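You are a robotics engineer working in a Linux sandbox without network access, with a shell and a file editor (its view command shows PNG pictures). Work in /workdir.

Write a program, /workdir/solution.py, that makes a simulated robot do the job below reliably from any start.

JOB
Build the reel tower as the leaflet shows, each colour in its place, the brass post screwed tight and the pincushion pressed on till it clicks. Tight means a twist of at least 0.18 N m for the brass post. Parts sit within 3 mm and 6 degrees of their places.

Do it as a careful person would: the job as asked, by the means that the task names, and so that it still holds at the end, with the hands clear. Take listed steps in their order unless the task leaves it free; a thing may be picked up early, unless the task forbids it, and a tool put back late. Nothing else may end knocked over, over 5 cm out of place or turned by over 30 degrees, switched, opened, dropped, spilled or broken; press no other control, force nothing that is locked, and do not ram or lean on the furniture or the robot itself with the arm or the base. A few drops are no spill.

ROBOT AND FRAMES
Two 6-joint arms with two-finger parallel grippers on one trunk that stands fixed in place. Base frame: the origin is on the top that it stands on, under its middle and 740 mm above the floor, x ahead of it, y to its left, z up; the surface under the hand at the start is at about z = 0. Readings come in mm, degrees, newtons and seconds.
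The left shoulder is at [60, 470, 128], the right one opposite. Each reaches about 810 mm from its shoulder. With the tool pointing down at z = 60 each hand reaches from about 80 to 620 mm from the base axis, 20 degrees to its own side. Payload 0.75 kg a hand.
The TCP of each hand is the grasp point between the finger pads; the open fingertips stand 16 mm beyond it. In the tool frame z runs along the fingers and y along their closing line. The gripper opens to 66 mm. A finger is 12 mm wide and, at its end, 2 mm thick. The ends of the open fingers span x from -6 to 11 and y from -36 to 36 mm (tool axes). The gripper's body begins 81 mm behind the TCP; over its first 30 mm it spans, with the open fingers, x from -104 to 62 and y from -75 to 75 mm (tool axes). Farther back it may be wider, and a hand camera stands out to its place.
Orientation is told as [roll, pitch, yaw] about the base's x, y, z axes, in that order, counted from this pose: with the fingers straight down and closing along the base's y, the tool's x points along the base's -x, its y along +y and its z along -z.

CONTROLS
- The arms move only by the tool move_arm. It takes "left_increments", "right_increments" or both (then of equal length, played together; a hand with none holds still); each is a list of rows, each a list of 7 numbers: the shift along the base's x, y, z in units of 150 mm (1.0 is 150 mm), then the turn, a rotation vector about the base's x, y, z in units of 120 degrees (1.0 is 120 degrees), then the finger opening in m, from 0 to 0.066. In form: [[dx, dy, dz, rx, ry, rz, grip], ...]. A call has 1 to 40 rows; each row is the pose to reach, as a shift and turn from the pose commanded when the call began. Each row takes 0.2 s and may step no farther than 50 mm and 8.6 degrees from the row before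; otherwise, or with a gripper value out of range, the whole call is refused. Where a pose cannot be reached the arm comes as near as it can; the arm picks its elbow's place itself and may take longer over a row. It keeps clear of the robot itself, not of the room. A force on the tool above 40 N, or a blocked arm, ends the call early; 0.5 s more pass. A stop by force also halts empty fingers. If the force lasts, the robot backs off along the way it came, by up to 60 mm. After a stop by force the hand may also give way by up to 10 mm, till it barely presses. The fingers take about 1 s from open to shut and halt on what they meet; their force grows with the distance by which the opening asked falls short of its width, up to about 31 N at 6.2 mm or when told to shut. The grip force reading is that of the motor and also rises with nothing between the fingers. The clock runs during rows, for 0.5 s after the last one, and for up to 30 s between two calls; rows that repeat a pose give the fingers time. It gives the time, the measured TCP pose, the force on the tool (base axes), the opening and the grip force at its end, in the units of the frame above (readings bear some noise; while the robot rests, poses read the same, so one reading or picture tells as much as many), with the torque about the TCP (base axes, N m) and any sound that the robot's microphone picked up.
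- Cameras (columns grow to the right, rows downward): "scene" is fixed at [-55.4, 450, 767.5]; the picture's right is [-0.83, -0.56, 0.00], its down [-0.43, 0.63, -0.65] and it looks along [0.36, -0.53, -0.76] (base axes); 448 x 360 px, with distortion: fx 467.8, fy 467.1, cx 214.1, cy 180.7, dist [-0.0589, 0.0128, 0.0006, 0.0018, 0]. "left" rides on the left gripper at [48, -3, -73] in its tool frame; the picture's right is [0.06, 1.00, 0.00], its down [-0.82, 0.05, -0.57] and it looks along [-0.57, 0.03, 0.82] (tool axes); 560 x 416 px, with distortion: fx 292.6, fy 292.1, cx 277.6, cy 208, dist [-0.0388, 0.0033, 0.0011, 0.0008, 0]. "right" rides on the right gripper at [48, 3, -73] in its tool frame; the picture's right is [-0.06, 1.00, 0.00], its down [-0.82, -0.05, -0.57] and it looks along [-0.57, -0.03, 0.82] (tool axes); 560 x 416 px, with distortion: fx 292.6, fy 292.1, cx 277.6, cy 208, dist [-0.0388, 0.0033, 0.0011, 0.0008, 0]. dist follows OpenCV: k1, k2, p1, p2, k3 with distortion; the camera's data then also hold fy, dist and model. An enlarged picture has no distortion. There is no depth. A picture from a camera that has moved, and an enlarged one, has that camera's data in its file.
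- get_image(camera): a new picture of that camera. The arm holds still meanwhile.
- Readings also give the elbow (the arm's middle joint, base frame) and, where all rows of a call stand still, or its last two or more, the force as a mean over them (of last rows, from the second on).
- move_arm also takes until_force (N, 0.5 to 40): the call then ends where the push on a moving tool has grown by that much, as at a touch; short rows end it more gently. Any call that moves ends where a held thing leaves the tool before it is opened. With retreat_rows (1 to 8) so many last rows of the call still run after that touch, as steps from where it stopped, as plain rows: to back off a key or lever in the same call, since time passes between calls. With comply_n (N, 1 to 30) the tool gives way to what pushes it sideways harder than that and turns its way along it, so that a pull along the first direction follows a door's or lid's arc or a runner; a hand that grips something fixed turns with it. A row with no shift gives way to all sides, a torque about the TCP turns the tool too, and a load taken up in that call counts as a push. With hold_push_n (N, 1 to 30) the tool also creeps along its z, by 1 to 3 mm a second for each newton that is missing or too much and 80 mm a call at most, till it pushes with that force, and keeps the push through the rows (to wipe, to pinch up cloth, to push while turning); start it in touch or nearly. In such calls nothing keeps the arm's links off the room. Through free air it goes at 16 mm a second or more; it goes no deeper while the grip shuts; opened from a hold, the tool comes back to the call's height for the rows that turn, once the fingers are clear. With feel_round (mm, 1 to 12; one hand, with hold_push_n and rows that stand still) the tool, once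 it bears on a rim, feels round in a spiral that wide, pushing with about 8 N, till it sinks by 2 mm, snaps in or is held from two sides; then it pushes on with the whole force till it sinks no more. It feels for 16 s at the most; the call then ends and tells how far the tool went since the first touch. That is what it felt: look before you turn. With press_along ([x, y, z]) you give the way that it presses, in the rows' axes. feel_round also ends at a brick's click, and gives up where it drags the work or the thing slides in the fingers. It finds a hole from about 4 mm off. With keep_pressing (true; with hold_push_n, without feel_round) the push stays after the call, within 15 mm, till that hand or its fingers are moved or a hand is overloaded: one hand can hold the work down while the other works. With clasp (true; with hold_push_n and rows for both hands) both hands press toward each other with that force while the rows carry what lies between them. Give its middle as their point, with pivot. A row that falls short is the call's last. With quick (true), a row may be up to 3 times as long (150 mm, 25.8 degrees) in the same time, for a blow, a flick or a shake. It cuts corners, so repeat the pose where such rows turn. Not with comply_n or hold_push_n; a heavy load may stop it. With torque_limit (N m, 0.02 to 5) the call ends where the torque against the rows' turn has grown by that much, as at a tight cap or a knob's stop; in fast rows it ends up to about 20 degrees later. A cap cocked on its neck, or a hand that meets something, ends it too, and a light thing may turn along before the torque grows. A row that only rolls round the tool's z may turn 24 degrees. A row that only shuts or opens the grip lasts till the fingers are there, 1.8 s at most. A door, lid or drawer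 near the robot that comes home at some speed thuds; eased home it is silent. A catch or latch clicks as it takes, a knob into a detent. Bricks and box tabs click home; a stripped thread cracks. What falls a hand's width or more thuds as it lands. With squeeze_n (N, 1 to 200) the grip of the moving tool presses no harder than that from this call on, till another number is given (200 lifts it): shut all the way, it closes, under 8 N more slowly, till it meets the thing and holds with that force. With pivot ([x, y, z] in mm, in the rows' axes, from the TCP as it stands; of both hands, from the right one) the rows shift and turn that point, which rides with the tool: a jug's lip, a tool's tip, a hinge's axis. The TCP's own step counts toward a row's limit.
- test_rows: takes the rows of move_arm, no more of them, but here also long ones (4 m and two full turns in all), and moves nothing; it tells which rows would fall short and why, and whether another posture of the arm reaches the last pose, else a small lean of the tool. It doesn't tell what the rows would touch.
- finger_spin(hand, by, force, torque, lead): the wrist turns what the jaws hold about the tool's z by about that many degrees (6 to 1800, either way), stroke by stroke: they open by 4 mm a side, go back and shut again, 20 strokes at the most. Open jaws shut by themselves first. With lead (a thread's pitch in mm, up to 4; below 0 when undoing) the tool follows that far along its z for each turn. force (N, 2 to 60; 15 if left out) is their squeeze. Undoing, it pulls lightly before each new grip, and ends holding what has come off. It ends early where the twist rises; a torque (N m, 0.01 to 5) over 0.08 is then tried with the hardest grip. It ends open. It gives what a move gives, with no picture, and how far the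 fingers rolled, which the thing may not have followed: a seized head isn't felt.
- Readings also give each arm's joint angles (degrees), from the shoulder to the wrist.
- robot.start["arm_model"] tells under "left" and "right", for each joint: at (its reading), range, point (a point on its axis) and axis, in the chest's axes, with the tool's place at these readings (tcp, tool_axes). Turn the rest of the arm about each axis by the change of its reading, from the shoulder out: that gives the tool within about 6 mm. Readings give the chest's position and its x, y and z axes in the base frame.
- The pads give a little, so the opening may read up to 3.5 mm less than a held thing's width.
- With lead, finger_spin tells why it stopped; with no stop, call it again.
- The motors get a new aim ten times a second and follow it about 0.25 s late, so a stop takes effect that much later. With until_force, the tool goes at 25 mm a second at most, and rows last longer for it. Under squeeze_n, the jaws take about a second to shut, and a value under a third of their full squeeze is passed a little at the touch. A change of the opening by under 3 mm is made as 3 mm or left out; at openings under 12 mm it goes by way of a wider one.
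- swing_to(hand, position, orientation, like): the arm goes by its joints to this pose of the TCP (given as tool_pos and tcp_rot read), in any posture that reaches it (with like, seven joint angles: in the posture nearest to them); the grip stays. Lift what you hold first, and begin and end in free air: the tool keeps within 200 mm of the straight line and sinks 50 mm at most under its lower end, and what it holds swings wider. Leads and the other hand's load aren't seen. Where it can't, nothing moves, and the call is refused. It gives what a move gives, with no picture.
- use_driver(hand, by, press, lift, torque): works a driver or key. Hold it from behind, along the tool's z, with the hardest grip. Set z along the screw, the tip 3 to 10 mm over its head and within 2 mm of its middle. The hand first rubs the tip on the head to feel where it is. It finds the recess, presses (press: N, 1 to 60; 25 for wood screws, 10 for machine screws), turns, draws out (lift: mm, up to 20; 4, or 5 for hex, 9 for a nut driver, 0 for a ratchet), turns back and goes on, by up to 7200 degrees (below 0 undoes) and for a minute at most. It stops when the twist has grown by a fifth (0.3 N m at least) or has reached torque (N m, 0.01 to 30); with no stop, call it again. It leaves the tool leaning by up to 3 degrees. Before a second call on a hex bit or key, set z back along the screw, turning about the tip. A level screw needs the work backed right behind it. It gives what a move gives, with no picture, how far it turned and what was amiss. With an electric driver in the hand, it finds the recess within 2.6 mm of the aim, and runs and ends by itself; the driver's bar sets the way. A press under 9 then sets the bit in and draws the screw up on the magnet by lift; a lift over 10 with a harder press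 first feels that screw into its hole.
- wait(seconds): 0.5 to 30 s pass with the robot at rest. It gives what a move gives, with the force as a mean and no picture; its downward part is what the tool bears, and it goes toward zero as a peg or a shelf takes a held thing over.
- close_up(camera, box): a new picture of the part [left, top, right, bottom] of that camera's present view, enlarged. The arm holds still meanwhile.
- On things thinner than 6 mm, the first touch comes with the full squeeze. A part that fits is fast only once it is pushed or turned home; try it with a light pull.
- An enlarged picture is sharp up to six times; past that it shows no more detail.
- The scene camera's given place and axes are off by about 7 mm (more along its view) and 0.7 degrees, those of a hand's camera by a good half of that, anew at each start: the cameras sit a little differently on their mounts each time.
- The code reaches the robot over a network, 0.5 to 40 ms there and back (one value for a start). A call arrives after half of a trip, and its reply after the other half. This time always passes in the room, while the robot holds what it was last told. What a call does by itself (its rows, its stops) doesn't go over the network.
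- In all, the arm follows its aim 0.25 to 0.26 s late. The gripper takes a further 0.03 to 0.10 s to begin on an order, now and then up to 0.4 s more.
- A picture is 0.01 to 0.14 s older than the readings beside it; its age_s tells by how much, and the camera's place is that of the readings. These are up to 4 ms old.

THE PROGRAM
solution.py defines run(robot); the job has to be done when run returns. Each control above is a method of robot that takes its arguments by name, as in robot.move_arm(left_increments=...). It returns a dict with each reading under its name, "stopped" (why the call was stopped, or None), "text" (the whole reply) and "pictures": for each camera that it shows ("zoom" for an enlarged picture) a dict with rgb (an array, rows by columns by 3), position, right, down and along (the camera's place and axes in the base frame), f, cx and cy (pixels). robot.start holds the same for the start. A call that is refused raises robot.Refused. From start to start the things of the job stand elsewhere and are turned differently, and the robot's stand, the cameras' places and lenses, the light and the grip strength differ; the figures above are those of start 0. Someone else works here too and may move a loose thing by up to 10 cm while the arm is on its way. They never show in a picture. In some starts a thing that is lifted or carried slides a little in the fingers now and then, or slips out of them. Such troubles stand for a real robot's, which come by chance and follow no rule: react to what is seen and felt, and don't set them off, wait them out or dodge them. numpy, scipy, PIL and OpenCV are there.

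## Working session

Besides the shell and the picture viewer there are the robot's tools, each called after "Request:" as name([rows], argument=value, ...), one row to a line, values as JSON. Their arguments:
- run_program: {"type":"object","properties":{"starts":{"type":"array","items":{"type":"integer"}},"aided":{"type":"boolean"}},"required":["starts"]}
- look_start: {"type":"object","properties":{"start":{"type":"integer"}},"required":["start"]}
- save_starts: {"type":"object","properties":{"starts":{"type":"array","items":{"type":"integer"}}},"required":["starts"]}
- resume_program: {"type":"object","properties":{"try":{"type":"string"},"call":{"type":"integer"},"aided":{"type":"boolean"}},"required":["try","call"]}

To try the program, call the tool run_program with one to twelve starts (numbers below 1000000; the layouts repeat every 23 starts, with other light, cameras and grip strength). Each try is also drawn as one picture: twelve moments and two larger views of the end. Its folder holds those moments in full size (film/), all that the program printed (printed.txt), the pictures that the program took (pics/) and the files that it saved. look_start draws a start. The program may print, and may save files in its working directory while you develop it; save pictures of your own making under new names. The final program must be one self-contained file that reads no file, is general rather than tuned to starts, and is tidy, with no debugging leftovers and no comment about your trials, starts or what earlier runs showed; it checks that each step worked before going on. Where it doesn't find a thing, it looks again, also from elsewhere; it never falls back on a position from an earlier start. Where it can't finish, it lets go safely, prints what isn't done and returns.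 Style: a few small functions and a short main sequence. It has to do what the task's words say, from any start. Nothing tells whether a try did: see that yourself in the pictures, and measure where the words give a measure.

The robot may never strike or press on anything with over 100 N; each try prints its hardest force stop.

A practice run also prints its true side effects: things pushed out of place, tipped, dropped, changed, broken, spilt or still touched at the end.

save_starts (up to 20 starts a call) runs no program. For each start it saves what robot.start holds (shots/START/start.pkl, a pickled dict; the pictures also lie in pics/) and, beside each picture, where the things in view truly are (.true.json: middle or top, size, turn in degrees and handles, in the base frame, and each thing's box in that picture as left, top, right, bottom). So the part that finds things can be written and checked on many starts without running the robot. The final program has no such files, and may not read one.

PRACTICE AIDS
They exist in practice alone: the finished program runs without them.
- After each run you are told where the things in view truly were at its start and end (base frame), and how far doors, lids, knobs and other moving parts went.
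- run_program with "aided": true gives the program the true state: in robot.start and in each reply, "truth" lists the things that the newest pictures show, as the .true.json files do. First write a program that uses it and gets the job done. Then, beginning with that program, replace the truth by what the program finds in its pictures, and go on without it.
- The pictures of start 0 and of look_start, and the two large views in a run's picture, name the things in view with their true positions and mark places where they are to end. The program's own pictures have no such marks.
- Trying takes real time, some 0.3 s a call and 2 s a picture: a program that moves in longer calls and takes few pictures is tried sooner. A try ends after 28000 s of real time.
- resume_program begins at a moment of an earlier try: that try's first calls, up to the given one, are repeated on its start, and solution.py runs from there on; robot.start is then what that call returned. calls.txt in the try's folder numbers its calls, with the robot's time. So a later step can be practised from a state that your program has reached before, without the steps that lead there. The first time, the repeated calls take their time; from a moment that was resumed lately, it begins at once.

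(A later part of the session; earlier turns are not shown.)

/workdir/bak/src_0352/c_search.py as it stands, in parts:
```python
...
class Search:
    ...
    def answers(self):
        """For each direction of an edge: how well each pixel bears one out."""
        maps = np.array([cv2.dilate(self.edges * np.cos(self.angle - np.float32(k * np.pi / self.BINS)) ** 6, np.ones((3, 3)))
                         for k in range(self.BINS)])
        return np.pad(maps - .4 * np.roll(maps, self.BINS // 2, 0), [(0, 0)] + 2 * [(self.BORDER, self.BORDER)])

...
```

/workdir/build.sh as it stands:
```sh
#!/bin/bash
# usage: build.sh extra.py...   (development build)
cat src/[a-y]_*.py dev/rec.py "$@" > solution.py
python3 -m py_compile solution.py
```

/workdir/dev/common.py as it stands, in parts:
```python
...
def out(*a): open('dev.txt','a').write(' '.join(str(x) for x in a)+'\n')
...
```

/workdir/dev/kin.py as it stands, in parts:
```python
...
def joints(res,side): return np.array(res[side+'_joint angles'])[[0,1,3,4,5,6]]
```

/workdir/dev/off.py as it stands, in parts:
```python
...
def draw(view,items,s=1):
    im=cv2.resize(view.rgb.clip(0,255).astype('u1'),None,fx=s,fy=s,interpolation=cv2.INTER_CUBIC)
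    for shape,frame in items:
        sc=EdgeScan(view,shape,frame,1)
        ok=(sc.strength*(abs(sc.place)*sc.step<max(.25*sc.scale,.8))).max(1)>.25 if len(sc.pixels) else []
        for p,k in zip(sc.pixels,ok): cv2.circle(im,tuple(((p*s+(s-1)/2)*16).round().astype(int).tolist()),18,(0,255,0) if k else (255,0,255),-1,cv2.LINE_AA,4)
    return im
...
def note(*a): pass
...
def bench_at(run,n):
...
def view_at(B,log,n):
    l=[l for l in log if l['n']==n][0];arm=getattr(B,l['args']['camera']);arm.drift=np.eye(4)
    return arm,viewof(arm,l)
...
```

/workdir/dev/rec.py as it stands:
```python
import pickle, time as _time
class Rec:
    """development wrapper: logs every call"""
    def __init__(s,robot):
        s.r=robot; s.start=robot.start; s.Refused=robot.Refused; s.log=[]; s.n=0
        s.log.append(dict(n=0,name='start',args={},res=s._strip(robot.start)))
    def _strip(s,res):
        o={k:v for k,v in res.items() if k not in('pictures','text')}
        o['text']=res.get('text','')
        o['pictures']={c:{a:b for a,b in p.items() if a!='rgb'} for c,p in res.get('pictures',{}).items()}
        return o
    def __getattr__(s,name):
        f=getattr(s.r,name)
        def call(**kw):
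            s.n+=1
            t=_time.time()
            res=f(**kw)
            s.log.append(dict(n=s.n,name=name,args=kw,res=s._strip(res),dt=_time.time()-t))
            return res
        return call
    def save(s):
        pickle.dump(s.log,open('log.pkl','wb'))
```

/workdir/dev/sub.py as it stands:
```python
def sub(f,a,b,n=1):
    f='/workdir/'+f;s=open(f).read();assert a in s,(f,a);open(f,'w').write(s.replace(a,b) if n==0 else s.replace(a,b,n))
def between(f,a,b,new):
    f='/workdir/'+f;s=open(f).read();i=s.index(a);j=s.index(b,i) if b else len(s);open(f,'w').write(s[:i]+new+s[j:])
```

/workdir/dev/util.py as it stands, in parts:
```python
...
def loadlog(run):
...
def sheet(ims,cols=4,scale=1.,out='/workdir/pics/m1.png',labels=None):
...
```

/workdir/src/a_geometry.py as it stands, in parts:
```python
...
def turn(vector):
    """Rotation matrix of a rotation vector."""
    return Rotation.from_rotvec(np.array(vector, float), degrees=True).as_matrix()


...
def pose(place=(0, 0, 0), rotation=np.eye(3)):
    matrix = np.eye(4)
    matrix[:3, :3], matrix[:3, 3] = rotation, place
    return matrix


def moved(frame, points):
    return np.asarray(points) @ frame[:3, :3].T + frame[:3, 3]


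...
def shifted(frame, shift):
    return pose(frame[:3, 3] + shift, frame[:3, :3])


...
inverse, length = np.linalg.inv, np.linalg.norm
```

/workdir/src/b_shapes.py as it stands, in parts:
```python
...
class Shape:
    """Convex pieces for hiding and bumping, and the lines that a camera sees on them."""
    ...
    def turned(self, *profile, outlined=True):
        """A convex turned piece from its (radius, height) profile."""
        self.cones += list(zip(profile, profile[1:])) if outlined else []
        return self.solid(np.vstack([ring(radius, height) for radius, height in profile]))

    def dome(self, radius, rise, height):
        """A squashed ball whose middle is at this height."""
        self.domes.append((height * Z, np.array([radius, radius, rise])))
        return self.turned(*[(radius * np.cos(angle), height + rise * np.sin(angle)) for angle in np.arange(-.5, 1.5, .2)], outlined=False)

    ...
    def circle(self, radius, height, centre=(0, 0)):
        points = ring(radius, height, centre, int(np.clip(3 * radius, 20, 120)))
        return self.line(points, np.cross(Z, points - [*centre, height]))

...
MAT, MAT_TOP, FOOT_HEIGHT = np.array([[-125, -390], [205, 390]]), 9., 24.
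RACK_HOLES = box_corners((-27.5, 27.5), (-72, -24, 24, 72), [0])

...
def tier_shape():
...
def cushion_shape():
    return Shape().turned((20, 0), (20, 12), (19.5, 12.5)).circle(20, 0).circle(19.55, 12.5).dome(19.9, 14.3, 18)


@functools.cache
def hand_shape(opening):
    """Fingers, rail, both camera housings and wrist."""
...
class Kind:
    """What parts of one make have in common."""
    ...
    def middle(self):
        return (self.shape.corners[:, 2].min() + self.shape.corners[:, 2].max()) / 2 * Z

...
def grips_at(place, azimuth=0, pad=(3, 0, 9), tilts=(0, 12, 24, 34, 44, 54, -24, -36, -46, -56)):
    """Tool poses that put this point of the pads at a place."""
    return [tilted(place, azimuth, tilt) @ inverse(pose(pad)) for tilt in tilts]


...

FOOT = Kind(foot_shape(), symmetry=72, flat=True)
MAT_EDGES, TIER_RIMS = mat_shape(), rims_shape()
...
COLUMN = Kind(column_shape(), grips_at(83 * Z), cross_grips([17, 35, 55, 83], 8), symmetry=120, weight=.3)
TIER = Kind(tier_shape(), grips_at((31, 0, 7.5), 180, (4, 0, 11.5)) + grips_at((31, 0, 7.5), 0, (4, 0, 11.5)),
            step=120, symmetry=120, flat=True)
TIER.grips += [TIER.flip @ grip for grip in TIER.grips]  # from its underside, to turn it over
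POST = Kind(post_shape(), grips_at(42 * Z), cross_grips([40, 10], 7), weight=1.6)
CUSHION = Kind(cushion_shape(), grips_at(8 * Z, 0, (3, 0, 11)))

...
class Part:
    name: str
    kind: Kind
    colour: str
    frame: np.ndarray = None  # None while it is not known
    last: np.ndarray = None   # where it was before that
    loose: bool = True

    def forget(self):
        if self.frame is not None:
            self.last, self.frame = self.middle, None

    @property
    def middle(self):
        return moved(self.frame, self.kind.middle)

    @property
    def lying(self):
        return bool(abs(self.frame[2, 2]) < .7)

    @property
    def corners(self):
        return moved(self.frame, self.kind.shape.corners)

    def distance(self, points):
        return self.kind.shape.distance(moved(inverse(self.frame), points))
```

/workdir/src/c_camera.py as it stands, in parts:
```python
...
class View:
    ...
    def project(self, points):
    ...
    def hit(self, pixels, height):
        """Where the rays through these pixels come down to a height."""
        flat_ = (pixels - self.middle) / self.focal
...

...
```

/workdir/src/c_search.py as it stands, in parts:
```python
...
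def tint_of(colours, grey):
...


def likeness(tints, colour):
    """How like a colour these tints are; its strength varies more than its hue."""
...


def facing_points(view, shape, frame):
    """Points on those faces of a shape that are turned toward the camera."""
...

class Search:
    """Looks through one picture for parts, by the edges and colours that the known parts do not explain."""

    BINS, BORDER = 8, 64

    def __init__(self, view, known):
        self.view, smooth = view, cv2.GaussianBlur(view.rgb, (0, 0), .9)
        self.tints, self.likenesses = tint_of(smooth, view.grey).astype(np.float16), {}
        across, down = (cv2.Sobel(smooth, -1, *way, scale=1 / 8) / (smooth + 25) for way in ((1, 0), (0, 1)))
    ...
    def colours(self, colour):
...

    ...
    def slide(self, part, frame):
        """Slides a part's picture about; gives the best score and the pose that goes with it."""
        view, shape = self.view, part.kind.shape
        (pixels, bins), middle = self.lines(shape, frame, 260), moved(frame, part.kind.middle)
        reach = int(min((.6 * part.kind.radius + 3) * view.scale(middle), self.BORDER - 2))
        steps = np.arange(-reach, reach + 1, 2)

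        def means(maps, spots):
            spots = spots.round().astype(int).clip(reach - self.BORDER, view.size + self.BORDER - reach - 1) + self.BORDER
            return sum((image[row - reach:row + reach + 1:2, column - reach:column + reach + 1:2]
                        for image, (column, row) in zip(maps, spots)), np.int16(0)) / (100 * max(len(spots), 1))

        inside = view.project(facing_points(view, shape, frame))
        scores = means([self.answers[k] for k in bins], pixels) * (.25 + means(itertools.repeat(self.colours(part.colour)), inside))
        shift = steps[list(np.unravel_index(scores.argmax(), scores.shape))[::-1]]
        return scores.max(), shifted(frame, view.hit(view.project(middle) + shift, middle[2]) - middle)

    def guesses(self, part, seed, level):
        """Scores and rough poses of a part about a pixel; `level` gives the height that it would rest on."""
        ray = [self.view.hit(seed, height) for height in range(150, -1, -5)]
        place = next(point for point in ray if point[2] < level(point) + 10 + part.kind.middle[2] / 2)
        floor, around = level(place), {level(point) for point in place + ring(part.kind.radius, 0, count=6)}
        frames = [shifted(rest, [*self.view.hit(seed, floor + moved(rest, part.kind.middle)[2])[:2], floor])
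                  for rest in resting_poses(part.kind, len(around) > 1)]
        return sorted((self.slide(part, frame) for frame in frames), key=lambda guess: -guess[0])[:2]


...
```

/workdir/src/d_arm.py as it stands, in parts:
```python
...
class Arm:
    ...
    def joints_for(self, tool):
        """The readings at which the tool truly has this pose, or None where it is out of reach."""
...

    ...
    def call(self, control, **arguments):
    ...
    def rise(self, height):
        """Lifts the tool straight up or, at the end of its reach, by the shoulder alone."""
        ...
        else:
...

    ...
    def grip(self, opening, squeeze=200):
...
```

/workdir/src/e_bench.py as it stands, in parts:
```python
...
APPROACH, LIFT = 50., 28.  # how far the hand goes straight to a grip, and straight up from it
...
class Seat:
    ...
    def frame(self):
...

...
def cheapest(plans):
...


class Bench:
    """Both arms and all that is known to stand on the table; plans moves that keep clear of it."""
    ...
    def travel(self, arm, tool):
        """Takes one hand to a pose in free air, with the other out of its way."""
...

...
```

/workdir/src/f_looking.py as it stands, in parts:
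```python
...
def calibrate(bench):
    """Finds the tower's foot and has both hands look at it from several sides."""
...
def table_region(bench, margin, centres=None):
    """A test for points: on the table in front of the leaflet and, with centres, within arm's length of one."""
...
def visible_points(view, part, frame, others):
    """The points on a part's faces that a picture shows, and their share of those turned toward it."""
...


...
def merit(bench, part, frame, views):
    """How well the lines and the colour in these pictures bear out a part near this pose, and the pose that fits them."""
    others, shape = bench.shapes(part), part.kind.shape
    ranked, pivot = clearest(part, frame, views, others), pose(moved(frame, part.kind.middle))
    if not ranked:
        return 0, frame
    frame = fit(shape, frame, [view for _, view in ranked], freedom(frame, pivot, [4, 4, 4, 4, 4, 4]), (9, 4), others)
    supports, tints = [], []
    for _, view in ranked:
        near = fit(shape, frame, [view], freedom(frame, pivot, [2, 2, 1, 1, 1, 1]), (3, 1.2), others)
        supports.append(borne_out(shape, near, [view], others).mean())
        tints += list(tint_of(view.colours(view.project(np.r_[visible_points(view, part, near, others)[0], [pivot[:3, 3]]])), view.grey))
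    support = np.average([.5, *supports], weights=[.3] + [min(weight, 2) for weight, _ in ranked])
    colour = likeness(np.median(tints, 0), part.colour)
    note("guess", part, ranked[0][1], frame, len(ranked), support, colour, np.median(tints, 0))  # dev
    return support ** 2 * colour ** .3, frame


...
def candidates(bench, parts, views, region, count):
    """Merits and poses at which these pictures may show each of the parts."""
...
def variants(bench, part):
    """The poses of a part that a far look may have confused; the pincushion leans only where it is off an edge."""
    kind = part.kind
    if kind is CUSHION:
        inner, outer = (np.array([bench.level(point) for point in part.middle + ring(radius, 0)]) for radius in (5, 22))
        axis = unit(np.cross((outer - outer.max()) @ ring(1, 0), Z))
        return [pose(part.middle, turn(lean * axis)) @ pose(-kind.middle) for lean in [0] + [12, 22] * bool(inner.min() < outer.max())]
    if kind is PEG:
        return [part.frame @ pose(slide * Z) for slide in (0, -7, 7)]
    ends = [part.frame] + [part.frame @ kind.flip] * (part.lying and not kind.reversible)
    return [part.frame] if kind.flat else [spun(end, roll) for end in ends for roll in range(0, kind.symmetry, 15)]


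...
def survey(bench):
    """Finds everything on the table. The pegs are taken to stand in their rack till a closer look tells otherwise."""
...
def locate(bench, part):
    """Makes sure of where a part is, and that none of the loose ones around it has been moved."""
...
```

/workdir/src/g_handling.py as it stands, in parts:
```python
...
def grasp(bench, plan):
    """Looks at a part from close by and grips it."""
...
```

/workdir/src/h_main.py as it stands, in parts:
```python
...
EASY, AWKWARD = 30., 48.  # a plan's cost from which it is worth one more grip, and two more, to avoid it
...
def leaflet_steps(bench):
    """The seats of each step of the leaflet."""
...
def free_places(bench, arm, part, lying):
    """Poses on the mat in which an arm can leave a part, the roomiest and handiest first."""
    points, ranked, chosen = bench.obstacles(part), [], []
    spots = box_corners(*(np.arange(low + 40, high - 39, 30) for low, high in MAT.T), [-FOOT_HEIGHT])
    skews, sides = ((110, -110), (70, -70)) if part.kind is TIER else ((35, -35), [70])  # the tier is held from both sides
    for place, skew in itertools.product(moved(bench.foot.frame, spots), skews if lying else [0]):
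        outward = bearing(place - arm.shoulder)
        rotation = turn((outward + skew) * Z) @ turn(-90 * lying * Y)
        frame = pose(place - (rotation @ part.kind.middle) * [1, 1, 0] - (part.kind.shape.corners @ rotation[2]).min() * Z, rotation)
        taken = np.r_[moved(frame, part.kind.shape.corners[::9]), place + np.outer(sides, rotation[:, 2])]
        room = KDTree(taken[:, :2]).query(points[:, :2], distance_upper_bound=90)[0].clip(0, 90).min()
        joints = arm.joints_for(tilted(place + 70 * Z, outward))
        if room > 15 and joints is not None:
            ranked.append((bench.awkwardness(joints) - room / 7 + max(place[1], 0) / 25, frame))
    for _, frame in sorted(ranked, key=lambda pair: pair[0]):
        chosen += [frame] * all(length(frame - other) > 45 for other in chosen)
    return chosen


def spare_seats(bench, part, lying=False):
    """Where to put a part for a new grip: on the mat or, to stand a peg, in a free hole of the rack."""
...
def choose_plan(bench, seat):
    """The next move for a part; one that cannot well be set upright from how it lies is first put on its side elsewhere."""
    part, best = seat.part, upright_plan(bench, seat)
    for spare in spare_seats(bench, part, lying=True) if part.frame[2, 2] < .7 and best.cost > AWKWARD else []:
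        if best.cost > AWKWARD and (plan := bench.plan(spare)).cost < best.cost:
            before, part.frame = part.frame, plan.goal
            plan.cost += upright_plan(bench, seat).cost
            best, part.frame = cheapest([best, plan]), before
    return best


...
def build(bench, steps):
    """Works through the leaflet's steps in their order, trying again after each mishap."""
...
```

View /workdir/pics/m1.png

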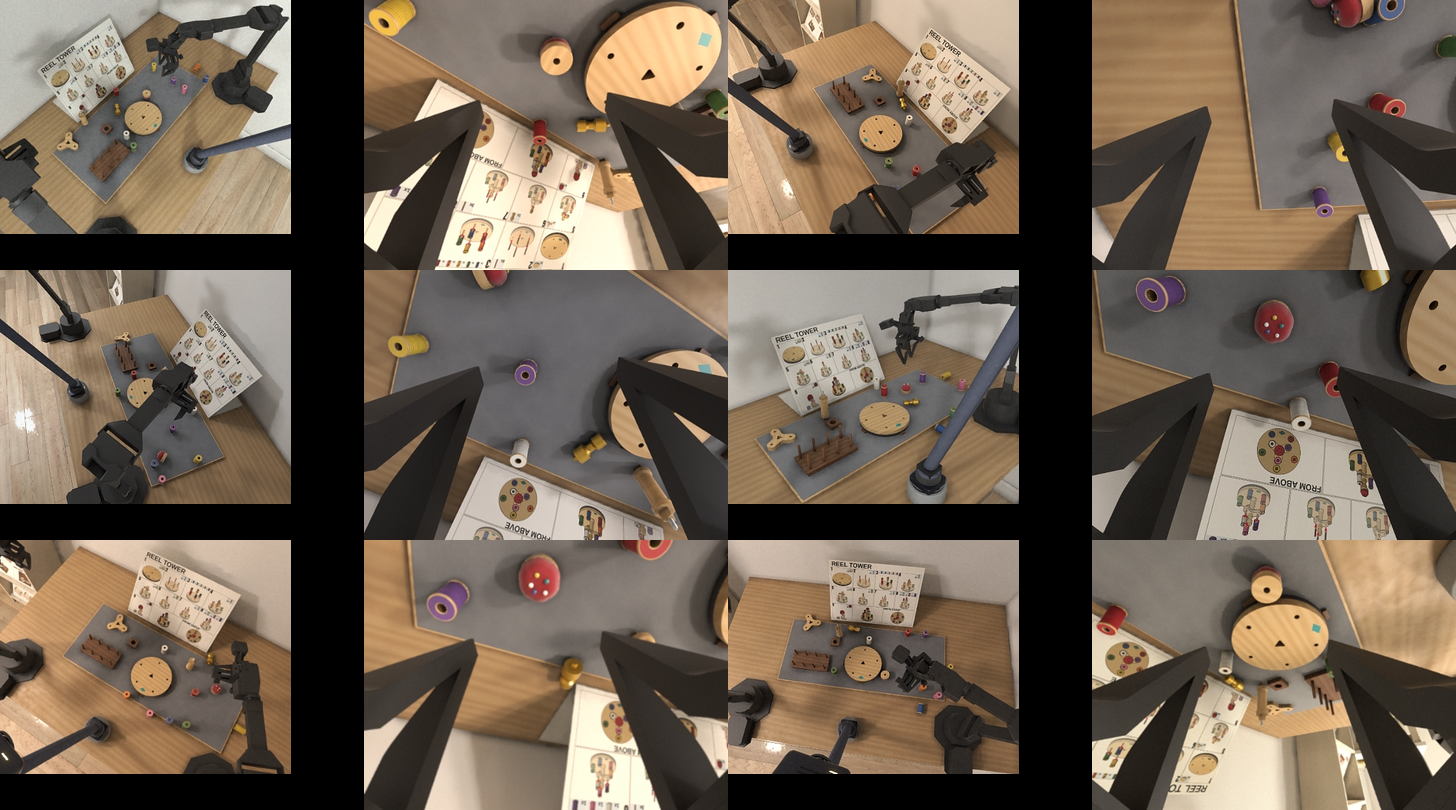

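```bash
cd /workdir
python3 - <<'EOF'
import sys;sys.path.insert(0,'dev')
from sub import *
f='src/b_shapes.py'
sub(f,'''    return Shape().turned((20, 0), (20, 12), (19.5, 12.5)).circle(20, 0).circle(19.55, 12.5).dome(19.9, 14.3, 18)
''','''    shape = Shape().turned((20, 0), (20, 12), (19.5, CUSHION_BASE)).dome(19.9, 14.3, 18)
    return shape.circle(20, 0).circle(4.3, 0).circle(19.55, CUSHION_BASE)
''')
sub(f,'''RACK_HOLES = box''','''CUSHION_BASE = 12.5  # the height of the wood under the velvet
RACK_HOLES = box''')
sub(f,'''TIER = Kind(tier_shape(), grips_at((31, 0, 7.5), 180, (4, 0, 11.5)) + grips_at((31, 0, 7.5), 0, (4, 0, 11.5)),
            step=120, symmetry=120, flat=True)
TIER.grips += [TIER.flip @ grip for grip in TIER.grips]  # from its underside, to turn it over
''','''TIER = Kind(tier_shape(), from_both_faces(7, [grip for way in (180, 0) for grip in grips_at((31, 0, 7.5), way, (4, 0, 11.5))]),
            step=120, symmetry=120, flat=True)
''')
sub(f,"CUSHION = Kind(cushion_shape(), grips_at(8 * Z, 0, (3, 0, 11)))","CUSHION = Kind(cushion_shape(), from_both_faces(7, grips_at(8 * Z, 0, (3, 0, 11))))")
sub(f,'''FOOT = Kind(''','''def from_both_faces(height, grips):
    """These grips and their images in a level through the part, for turning it over."""
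    return grips + [pose(2 * height * Z, turn(180 * X)) @ grip for grip in grips]


FOOT = Kind(''')
sub(f,'''    @property
    def corners(self):
        return moved(self.frame, self.kind.shape.corners)
''','''    @property
    def upright(self):
        return bool(self.frame[2, 2] >= .7)

    @property
    def corners(self):
        return moved(self.frame, self.kind.shape.corners)
''')
f='src/c_search.py'
between(f,'@functools.cache\ndef resting_poses','class Search','''def telltale(part, frame, points):
    """The colour by which a part at this pose is known, and those of these points on it that have it."""
    base = (moved(inverse(frame), points)[:, 2] < CUSHION_BASE) & (part.kind is CUSHION)
    return ("wood", points[base]) if part.kind is CUSHION and frame[2, 2] < -.7 else (part.colour, points[~base])


@functools.cache
def resting_poses(kind, uneven, fallen):
    """The poses in which such a part can rest at z = 0, with its middle over the origin; it may lean at a step."""
    step = np.degrees(6 / kind.radius)
    turns = [turn(angle * Z) for angle in (np.arange(0, kind.symmetry, step) if kind.flat else [0])]
    if kind is CUSHION:
        tilts, turns = [20] * uneven + [90] * fallen, turns + [turn(180 * X)] * fallen
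    else:
        tilts = [] if kind.flat else [90] + [73, 107] * bool(uneven and kind.radius < 40)
    turns += [turn(angle * Z) @ turn(tilt * Y) for angle in np.arange(0, 180 if kind.reversible else 360, step) for tilt in tilts]
    return [pose(-(rotation @ kind.middle) * [1, 1, 0] - (kind.shape.corners @ rotation[2]).min() * Z, rotation)
            for rotation in turns]


''')
sub(f,'''        inside = view.project(facing_points(view, shape, frame))
        scores = means([self.answers[k] for k in bins], pixels) * (.25 + means(itertools.repeat(self.colours(part.colour)), inside))
''','''        colour, inside = telltale(part, frame, facing_points(view, shape, frame))
        scores = means([self.answers[k] for k in bins], pixels) * (.25 + means(itertools.repeat(self.colours(colour)), view.project(inside)))
''')
sub(f,"resting_poses(part.kind, len(around) > 1)]","resting_poses(part.kind, len(around) > 1, part.last is not None)]")
f='src/f_looking.py'
sub(f,'''        tints += list(tint_of(view.colours(view.project(np.r_[visible_points(view, part, near, others)[0], [pivot[:3, 3]]])), view.grey))
''','''        colour, points = telltale(part, near, visible_points(view, part, near, others)[0])
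        tints += list(tint_of(view.colours(view.project(np.r_[points, [pivot[:3, 3]]])), view.grey))
''')
sub(f,'''    colour = likeness(np.median(tints, 0), part.colour)
    note("guess", part, ranked[0][1], frame, len(ranked), support, colour, np.median(tints, 0))  # dev
    return support ** 2 * colour ** .3, frame
''','''    return support ** 2 * likeness(np.median(tints, 0), colour) ** .3, frame
''')
sub(f,'''    if kind is CUSHION:
        inner''','''    if kind is CUSHION and part.upright:
        inner''')
f='src/h_main.py'
sub(f,"if part.frame[2, 2] < .7 and best.cost > AWKWARD else []","if not part.upright and best.cost > AWKWARD else []")
sub(f,'''    skews, sides = ((110, -110), (70, -70)) if part.kind is TIER else ((35, -35), [70])  # the tier is held from both sides
''','''    turning_over = not part.upright and not part.kind.lying_grips  # which takes a grip from either side
    skews, sides = ((110, -110), (70, -70)) if turning_over else ((35, -35), [70])
''')
EOF
cat > dev/t35.py <<'EOF'
"""search for the fallen cushion in the last hand picture of run 037"""
import sys;sys.path.insert(0,'/workdir/dev')
from off import *
ims=[]
for d in sorted(glob.glob('/workdir/runs/037_*')):
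    run=d.split('/')[-1];L=loadlog(run);B,steps=bench_at(run,9999);part=steps[-1][0].part
    arm,v=view_at(B,L,L[-1]['n']);part.last=v.hit(v.middle*[1,.5],20);part.frame=None
    R=sorted(candidates(B,[part],[v],table_region(B,60),9),key=lambda r:-r[0])
    print(run,[(round(float(w),2),moved(f,CUSHION.middle).round().tolist(),f[2,2].round(2).tolist()) for w,f,_ in R[:4]])
    ims.append(draw(v,[(CUSHION.shape,R[0][1])] if R else []))
sheet(ims,3,.85)
EOF
OMP_NUM_THREADS=1 python3 dev/t35.py
```

```text
037_start1 [(0.74, [363.0, -129.0, 24.0], -1.0), (0.01, [362.0, -130.0, 37.0], 0.99)]
037_start12 [(0.54, [199.0, -388.0, 31.0], 0.02), (0.44, [199.0, -384.0, 30.0], 0.94), (0.38, [199.0, -386.0, 29.0], 0.08), (0.35, [200.0, -384.0, 32.0], 0.93)]
037_start2 [(0.0, [260.0, -417.0, 31.0], 0.11), (0.0, [262.0, -419.0, 26.0], 1.0)]
037_start5 [(0.69, [399.0, -321.0, 27.0], 1.0), (0.25, [396.0, -321.0, 31.0], 0.04)]
037_start7 [(0.37, [393.0, -334.0, 25.0], 0.99)]
037_start9 [(0.74, [262.0, -126.0, 24.0], -1.0), (0.01, [260.0, -130.0, 30.0], 0.05)]
```

View /workdir/pics/m1.png

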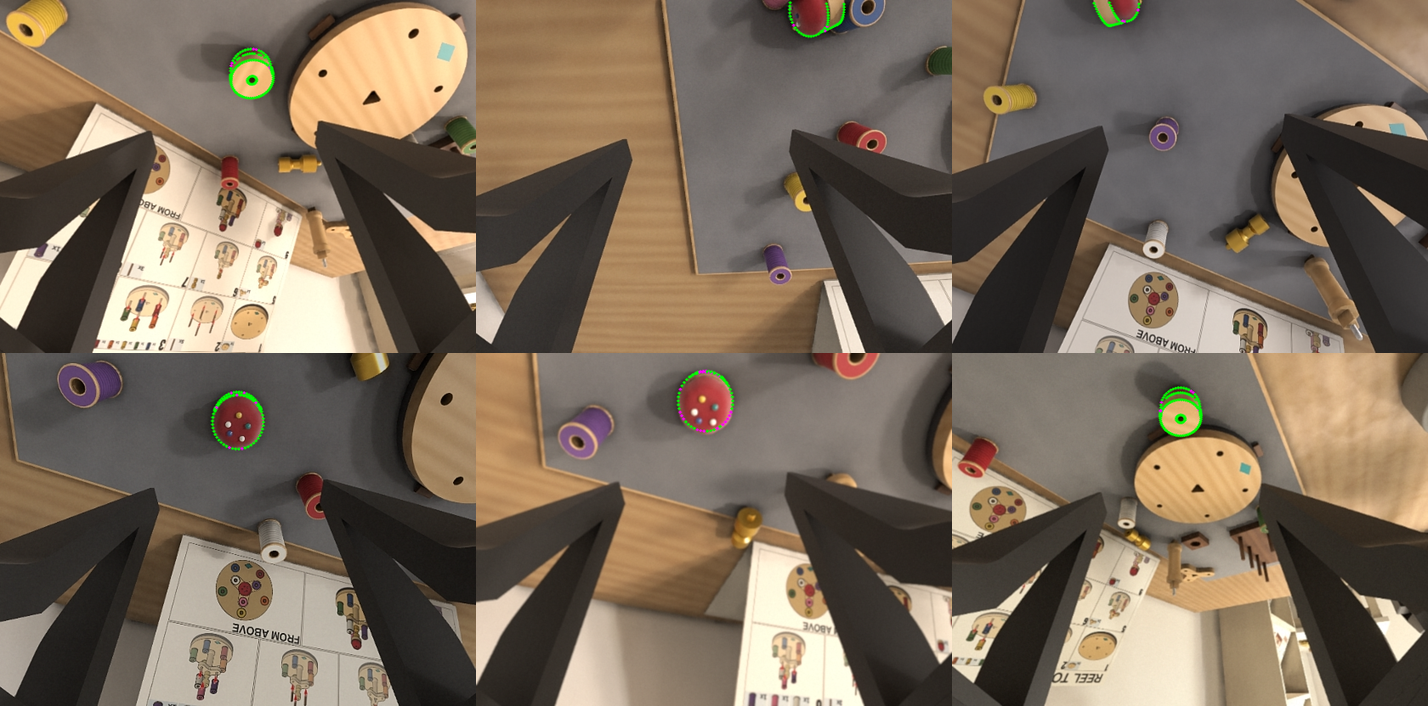

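```bash
cd /workdir && cat > dev/r2.py <<'EOF'
def body(robot):
    B=Bench(robot);steps=leaflet_steps(B);calibrate(B);survey(B);part=steps[-1][0].part;rng=np.random.default_rng(int(B.right.joints[0]*1000)%999)
    for k in range(3):
        locate(B,part);spares=spare_seats(B,part)
        plan=cheapest(B.plan(s) for s in spares[k:k+3]);arm=plan.arm;grasp(B,plan);arm.rise(LIFT)
        tool=shifted(plan.goal@plan.grip,rng.uniform(90,160)*Z)@pose(rotation=turn(rng.choice([-1,1])*rng.uniform(15,35)*Y))
        if arm.joints_for(tool) is None: tool=shifted(plan.goal@plan.grip,120*Z)
        B.travel(arm,tool);part.frame=arm.load;out('drop from',part.middle.round(),part.frame[:3,2]);arm.grip(66);arm.held=None;arm.call('wait',seconds=2);part.forget()
        part.loose=True;seat=spares[-1] if k%2 else spares[-2];seat.tries=4
        try: build(B,[[seat]]);print('upright again');part.loose=True
        except Trouble as t: print('FAILED',t);break
EOF
./build.sh dev/common.py dev/r2.py
```

```text
(no output)
```

Request:
run_program(starts=[1,2,7,9,12,16], aided=true)

```text
start 1: the program ran to its end; ended at 553 s after 331 calls; force stops 0; side effects: none; picture: runs/038_start1/film.png
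truly, at the start (base frame, mm): reel peg middle [255.0, 300.0, 40.0], turned -90.0 degrees; silk reel middle [495.0, -46.0, 31.0], turned -34.0 degrees; reel peg middle [255.0, 252.0, 40.0], turned -90.0 degrees; silk reel middle [275.0, -458.0, 13.0], turned -177.0 degrees; reel peg middle [255.0, 204.0, 40.0], turned -90.0 degrees; silk reel middle [450.0, -296.0, 31.0], turned 123.0 degrees; reel peg middle [255.0, 156.0, 40.0], turned -90.0 degrees; silk reel middle [240.0, 122.0, 31.0], turned 64.0 degrees; reel peg middle [310.0, 300.0, 40.0], turned -90.0 degrees; silk reel middle [192.0, -406.0, 31.0], turned 66.0 degrees; reel peg middle [310.0, 252.0, 40.0], turned -90.0 degrees; silk reel middle [315.0, -286.0, 31.0], turned -90.0 degrees; reel peg middle [310.0, 204.0, 40.0], turned -90.0 degrees; silk reel middle [243.0, -276.0, 31.0], turned -23.0 degrees; reel peg middle [310.0, 156.0, 40.0], turned -90.0 degrees; silk reel middle [299.0, 100.0, 31.0], turned -38.0 degrees
truly, at the end (base frame, mm): reel peg middle [255.0, 300.0, 40.0], turned -90.0 degrees; silk reel middle [495.0, -46.0, 31.0], turned -34.0 degrees; reel peg middle [255.0, 252.0, 40.0], turned -90.0 degrees; silk reel middle [275.0, -458.0, 13.0], turned -177.0 degrees; reel peg middle [255.0, 204.0, 40.0], turned -90.0 degrees; silk reel middle [450.0, -296.0, 31.0], turned 123.0 degrees; reel peg middle [255.0, 156.0, 40.0], turned -90.0 degrees; silk reel middle [240.0, 122.0, 31.0], turned 64.0 degrees; reel peg middle [310.0, 300.0, 40.0], turned -90.0 degrees; silk reel middle [192.0, -406.0, 31.0], turned 66.0 degrees; reel peg middle [310.0, 252.0, 40.0], turned -90.0 degrees; silk reel middle [315.0, -286.0, 31.0], turned -90.0 degrees; reel peg middle [310.0, 204.0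, 40.0], turned -90.0 degrees; silk reel middle [242.0, -276.0, 31.0], turned -22.0 degrees; reel peg middle [310.0, 156.0, 40.0], turned -90.0 degrees; silk reel middle [299.0, 100.0, 31.0], turned -38.0 degrees
FAILED the pincushion cannot be fitted

start 2: the program ran to its end; ended at 840 s after 519 calls; force stops 0; side effects: none; picture: runs/038_start2/film.png
truly, at the start (base frame, mm): reel peg middle [255.0, 200.0, 40.0], turned -90.0 degrees; silk reel middle [285.0, -3.0, 31.0], turned 35.0 degrees; reel peg middle [255.0, 152.0, 40.0], turned -90.0 degrees; reel peg middle [255.0, 104.0, 40.0], turned -90.0 degrees; silk reel middle [385.0, -482.0, 31.0], turned -14.0 degrees; reel peg middle [255.0, 56.0, 40.0], turned -90.0 degrees; reel peg middle [310.0, 200.0, 40.0], turned -90.0 degrees; silk reel middle [217.0, -438.0, 31.0], turned -172.0 degrees; reel peg middle [310.0, 152.0, 40.0], turned -90.0 degrees; silk reel middle [418.0, -390.0, 31.0], turned 55.0 degrees; reel peg middle [310.0, 104.0, 40.0], turned -90.0 degrees; silk reel middle [220.0, -502.0, 31.0], turned 28.0 degrees; reel peg middle [310.0, 56.0, 40.0], turned -90.0 degrees; silk reel middle [470.0, -282.0, 31.0], turned -18.0 degrees; tower column middle [417.0, -72.0, 67.0], turned -2.0 degrees; upper tier middle [311.0, 279.0, 14.0], turned 78.0 degrees
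truly, at the end (base frame, mm): reel peg middle [255.0, 200.0, 40.0], turned -90.0 degrees; silk reel middle [285.0, -3.0, 31.0], turned 35.0 degrees; reel peg middle [255.0, 152.0, 40.0], turned -90.0 degrees; reel peg middle [255.0, 104.0, 40.0], turned -90.0 degrees; silk reel middle [385.0, -482.0, 31.0], turned -14.0 degrees; reel peg middle [255.0, 56.0, 40.0], turned -90.0 degrees; silk reel middle [179.0, -73.0, 31.0], turned -30.0 degrees; reel peg middle [310.0, 200.0, 40.0], turned -90.0 degrees; silk reel middle [217.0, -438.0, 31.0], turned -172.0 degrees; reel peg middle [310.0, 152.0, 40.0], turned -90.0 degrees; silk reel middle [418.0, -390.0, 31.0], turned 55.0 degrees; reel peg middle [310.0, 104.0, 40.0], turned -90.0 degrees; silk reel middle [220.0, -502.0, 31.0], turned 28.0 degrees; reel peg middle [310.0, 56.0, 40.0], turned -90.0 degrees; silk reel middle [470.0, -282.0, 31.0], turned -18.0 degrees; tower column middle [417.0, -72.0, 67.0], turned -2.0 degrees
Trying again: the pincushion cannot be lined up with its seat.
Trying again: the pincushion cannot be lined up with its seat.
Trying again: the pincushion cannot be lined up with its seat.
upright again
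FAILED the pincushion cannot be fitted

start 7: the program crashed; ended at 228 s after 143 calls; force stops 0; side effects: none; picture: runs/038_start7/film.png
truly, at the start (base frame, mm): reel peg middle [255.0, 250.0, 40.0], turned -90.0 degrees; silk reel middle [332.0, -259.0, 31.0], turned -99.0 degrees; reel peg middle [255.0, 202.0, 40.0], turned -90.0 degrees; silk reel middle [176.0, -27.0, 31.0], turned 150.0 degrees; reel peg middle [255.0, 154.0, 40.0], turned -90.0 degrees; silk reel middle [299.0, -484.0, 13.0], turned -2.0 degrees; reel peg middle [255.0, 106.0, 40.0], turned -90.0 degrees; reel peg middle [310.0, 250.0, 40.0], turned -90.0 degrees; silk reel middle [178.0, -224.0, 31.0], turned -145.0 degrees; reel peg middle [310.0, 202.0, 40.0], turned -90.0 degrees; silk reel middle [441.0, -410.0, 31.0], turned -175.0 degrees; reel peg middle [310.0, 154.0, 40.0], turned -90.0 degrees; silk reel middle [162.0, -145.0, 22.0], turned -87.0 degrees; reel peg middle [310.0, 106.0, 40.0], turned -90.0 degrees; silk reel middle [433.0, -57.0, 31.0], turned 124.0 degrees; tower column middle [424.0, -188.0, 67.0], turned 137.0 degrees
truly, at the end (base frame, mm): reel peg middle [255.0, 250.0, 40.0], turned -90.0 degrees; silk reel middle [332.0, -259.0, 31.0], turned -99.0 degrees; reel peg middle [255.0, 202.0, 40.0], turned -90.0 degrees; silk reel middle [176.0, -27.0, 31.0], turned 150.0 degrees; reel peg middle [255.0, 154.0, 40.0], turned -90.0 degrees; silk reel middle [299.0, -484.0, 13.0], turned -2.0 degrees; reel peg middle [255.0, 106.0, 40.0], turned -90.0 degrees; silk reel middle [197.0, -289.0, 31.0], turned 28.0 degrees; reel peg middle [310.0, 250.0, 40.0], turned -90.0 degrees; silk reel middle [178.0, -224.0, 31.0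], turned -145.0 degrees; reel peg middle [310.0, 202.0, 40.0], turned -90.0 degrees; silk reel middle [441.0, -410.0, 31.0], turned -175.0 degrees; reel peg middle [310.0, 154.0, 40.0], turned -90.0 degrees; silk reel middle [162.0, -145.0, 22.0], turned -87.0 degrees; reel peg middle [310.0, 106.0, 40.0], turned -90.0 degrees; silk reel middle [433.0, -57.0, 31.0], turned 124.0 degrees
Traceback (most recent call last):
  File "solution.py", line 2114, in run
    try: body(robot)
         ~~~~^^^^^^^
  File "solution.py", line 2122, in body
    plan=cheapest(B.plan(s) for s in spares[k:k+3]);arm=plan.arm;grasp(B,plan);arm.rise(LIFT)
                                                                 ~~~~~^^^^^^^^
  File "solution.py", line 1657, in grasp
    raise Trouble(f"the {part.name} is not where it was")
<run_path>.Trouble: the pincushion is not where it was

start 9: the program ran to its end; ended at 730 s after 400 calls; force stops 1, the hardest at 40 N; side effects: none; picture: runs/038_start9/film.png
truly, at the start (base frame, mm): reel peg middle [255.0, 300.0, 40.0], turned -90.0 degrees; silk reel middle [486.0, -217.0, 31.0], turned 179.0 degrees; reel peg middle [255.0, 252.0, 40.0], turned -90.0 degrees; silk reel middle [221.0, -301.0, 31.0], turned -173.0 degrees; reel peg middle [255.0, 204.0, 40.0], turned -90.0 degrees; silk reel middle [333.0, -424.0, 22.0], turned 177.0 degrees; silk reel middle [244.0, 106.0, 31.0], turned 45.0 degrees; reel peg middle [310.0, 300.0, 40.0], turned -90.0 degrees; silk reel middle [128.0, -302.0, 13.0], turned -95.0 degrees; reel peg middle [310.0, 252.0, 40.0], turned -90.0 degrees; silk reel middle [489.0, -301.0, 31.0], turned 131.0 degrees; reel peg middle [310.0, 204.0, 40.0], turned -90.0 degrees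; silk reel middle [192.0, -370.0, 31.0], turned 77.0 degrees; reel peg middle [310.0, 156.0, 40.0], turned -90.0 degrees; silk reel middle [420.0, -33.0, 31.0], turned 46.0 degrees; tower column middle [436.0, 115.0, 67.0], turned 151.0 degrees
truly, at the end (base frame, mm): reel peg middle [255.0, 300.0, 40.0], turned -90.0 degrees; silk reel middle [486.0, -217.0, 31.0], turned 179.0 degrees; reel peg middle [255.0, 252.0, 40.0], turned -90.0 degrees; silk reel middle [221.0, -301.0, 31.0], turned -173.0 degrees; reel peg middle [255.0, 204.0, 40.0], turned -90.0 degrees; silk reel middle [333.0, -424.0, 22.0], turned 177.0 degrees; silk reel middle [244.0, 106.0, 31.0], turned 45.0 degrees; reel peg middle [310.0, 300.0, 40.0], turned -90.0 degrees; silk reel middle [128.0, -302.0, 13.0], turned -95.0 degrees; reel peg middle [310.0, 252.0, 40.0], turned -90.0 degrees; silk reel middle [489.0, -301.0, 31.0], turned 131.0 degrees; reel peg middle [310.0, 204.0, 40.0], turned -90.0 degrees; silk reel middle [192.0, -370.0, 31.0], turned 77.0 degrees; silk reel middle [420.0, -33.0, 31.0], turned 46.0 degrees; tower column middle [436.0, 115.0, 67.0], turned 151.0 degrees; upper tier middle [493.0, 277.0, 16.0], turned -57.0 degrees
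Trying again: the right arm was stopped: stopped in row 6 (right hand): the force on the tool passed its limit at 40 N (the readings are from after the stop); the commanded pose is now the measured one.
FAILED the pincushion cannot be fitted

start 12: the program ran to its end; ended at 2182 s after 1367 calls; force stops 0; side effects: none; picture: runs/038_start12/film.png
truly, at the start (base frame, mm): reel peg middle [255.0, 200.0, 40.0], turned -90.0 degrees; silk reel middle [315.0, -328.0, 31.0], turned -90.0 degrees; reel peg middle [255.0, 152.0, 40.0], turned -90.0 degrees; reel peg middle [255.0, 104.0, 40.0], turned -90.0 degrees; silk reel middle [369.0, -382.0, 31.0], turned -115.0 degrees; reel peg middle [255.0, 56.0, 40.0], turned -90.0 degrees; silk reel middle [248.0, -249.0, 31.0], turned -54.0 degrees; reel peg middle [310.0, 200.0, 40.0], turned -90.0 degrees; silk reel middle [207.0, -349.0, 31.0], turned 98.0 degrees; reel peg middle [310.0, 152.0, 40.0], turned -90.0 degrees; silk reel middle [467.0, -405.0, 31.0], turned -107.0 degrees; reel peg middle [310.0, 104.0, 40.0], turned -90.0 degrees; silk reel middle [184.0, -408.0, 31.0], turned 8.0 degrees; reel peg middle [310.0, 56.0, 40.0], turned -90.0 degrees; silk reel middle [432.0, -133.0, 31.0], turned 149.0 degrees; tower column middle [494.0, 13.0, 67.0], turned -146.0 degrees
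truly, at the end (base frame, mm): reel peg middle [255.0, 200.0, 40.0], turned -90.0 degrees; silk reel middle [315.0, -328.0, 31.0], turned -90.0 degrees; reel peg middle [255.0, 152.0, 40.0], turned -90.0 degrees; silk reel middle [149.0, -316.0, 13.0], turned -89.0 degrees; reel peg middle [255.0, 104.0, 40.0], turned -90.0 degrees; silk reel middle [369.0, -382.0, 31.0], turned -115.0 degrees; reel peg middle [255.0, 56.0, 40.0], turned -90.0 degrees; silk reel middle [248.0, -249.0, 31.0], turned -54.0 degrees; reel peg middle [310.0, 200.0, 40.0], turned -90.0 degrees; silk reel middle [207.0, -349.0, 31.0], turned 98.0 degrees; reel peg middle [310.0, 152.0, 40.0], turned -90.0 degrees; silk reel middle [467.0, -405.0, 31.0], turned -107.0 degrees; reel peg middle [310.0, 104.0, 40.0], turned -90.0 degrees; silk reel middle [184.0, -408.0, 31.0], turned 8.0 degrees; reel peg middle [310.0, 56.0, 40.0], turned -90.0 degrees; silk reel middle [432.0, -133.0, 31.0], turned 149.0 degrees
Trying again: the pincushion is not to be found.
Trying again: the pincushion is not to be found.
Trying again: the pincushion is not to be found.
Trying again: the pincushion is not to be found.
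Trying again: the pincushion is not to be found.
FAILED the pincushion cannot be fitted

start 16: the program ran to its end; ended at 812 s after 395 calls; force stops 0; side effects: none; picture: runs/038_start16/film.png
truly, at the start (base frame, mm): reel peg middle [255.0, 200.0, 40.0], turned -90.0 degrees; silk reel middle [458.0, -12.0, 31.0], turned 136.0 degrees; reel peg middle [255.0, 152.0, 40.0], turned -90.0 degrees; reel peg middle [255.0, 104.0, 40.0], turned -90.0 degrees; silk reel middle [355.0, -544.0, 13.0], turned 180.0 degrees; reel peg middle [255.0, 56.0, 40.0], turned -90.0 degrees; silk reel middle [146.0, -73.0, 22.0], turned 20.0 degrees; reel peg middle [310.0, 200.0, 40.0], turned -90.0 degrees; silk reel middle [162.0, -185.0, 22.0], turned -17.0 degrees; reel peg middle [310.0, 152.0, 40.0], turned -90.0 degrees; silk reel middle [332.0, -348.0, 31.0], turned 54.0 degrees; reel peg middle [310.0, 104.0, 40.0], turned -90.0 degrees; silk reel middle [42.0, -227.0, 22.0], turned -123.0 degrees; reel peg middle [310.0, 56.0, 40.0], turned -90.0 degrees; silk reel middle [480.0, -296.0, 31.0], turned 67.0 degrees; tower column middle [491.0, -180.0, 67.0], turned -76.0 degrees
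truly, at the end (base frame, mm): reel peg middle [255.0, 200.0, 40.0], turned -90.0 degrees; silk reel middle [458.0, -12.0, 31.0], turned 136.0 degrees; reel peg middle [255.0, 152.0, 40.0], turned -90.0 degrees; silk reel middle [215.0, -377.0, 31.0], turned -29.0 degrees; reel peg middle [255.0, 104.0, 40.0], turned -90.0 degrees; silk reel middle [355.0, -544.0, 13.0], turned 180.0 degrees; reel peg middle [255.0, 56.0, 40.0], turned -90.0 degrees; silk reel middle [146.0, -73.0, 22.0], turned 20.0 degrees; reel peg middle [310.0, 200.0, 40.0], turned -90.0 degrees; silk reel middle [162.0, -185.0, 22.0], turned -17.0 degrees; reel peg middle [310.0, 152.0, 40.0], turned -90.0 degrees; silk reel middle [330.0, -346.0, 31.0], turned 55.0 degrees; reel peg middle [310.0, 104.0, 40.0], turned -90.0 degrees; silk reel middle [42.0, -227.0, 22.0], turned -123.0 degrees; reel peg middle [310.0, 56.0, 40.0], turned -90.0 degrees; silk reel middle [480.0, -296.0, 31.0], turned 67.0 degrees
Trying again: the pincushion is not where it was.
Trying again: the pincushion is no longer seen in the fingers.
Trying again: the pincushion is not where it was.
Trying again: the pincushion cannot be lined up with its seat.
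FAILED the pincushion cannot be fitted
```

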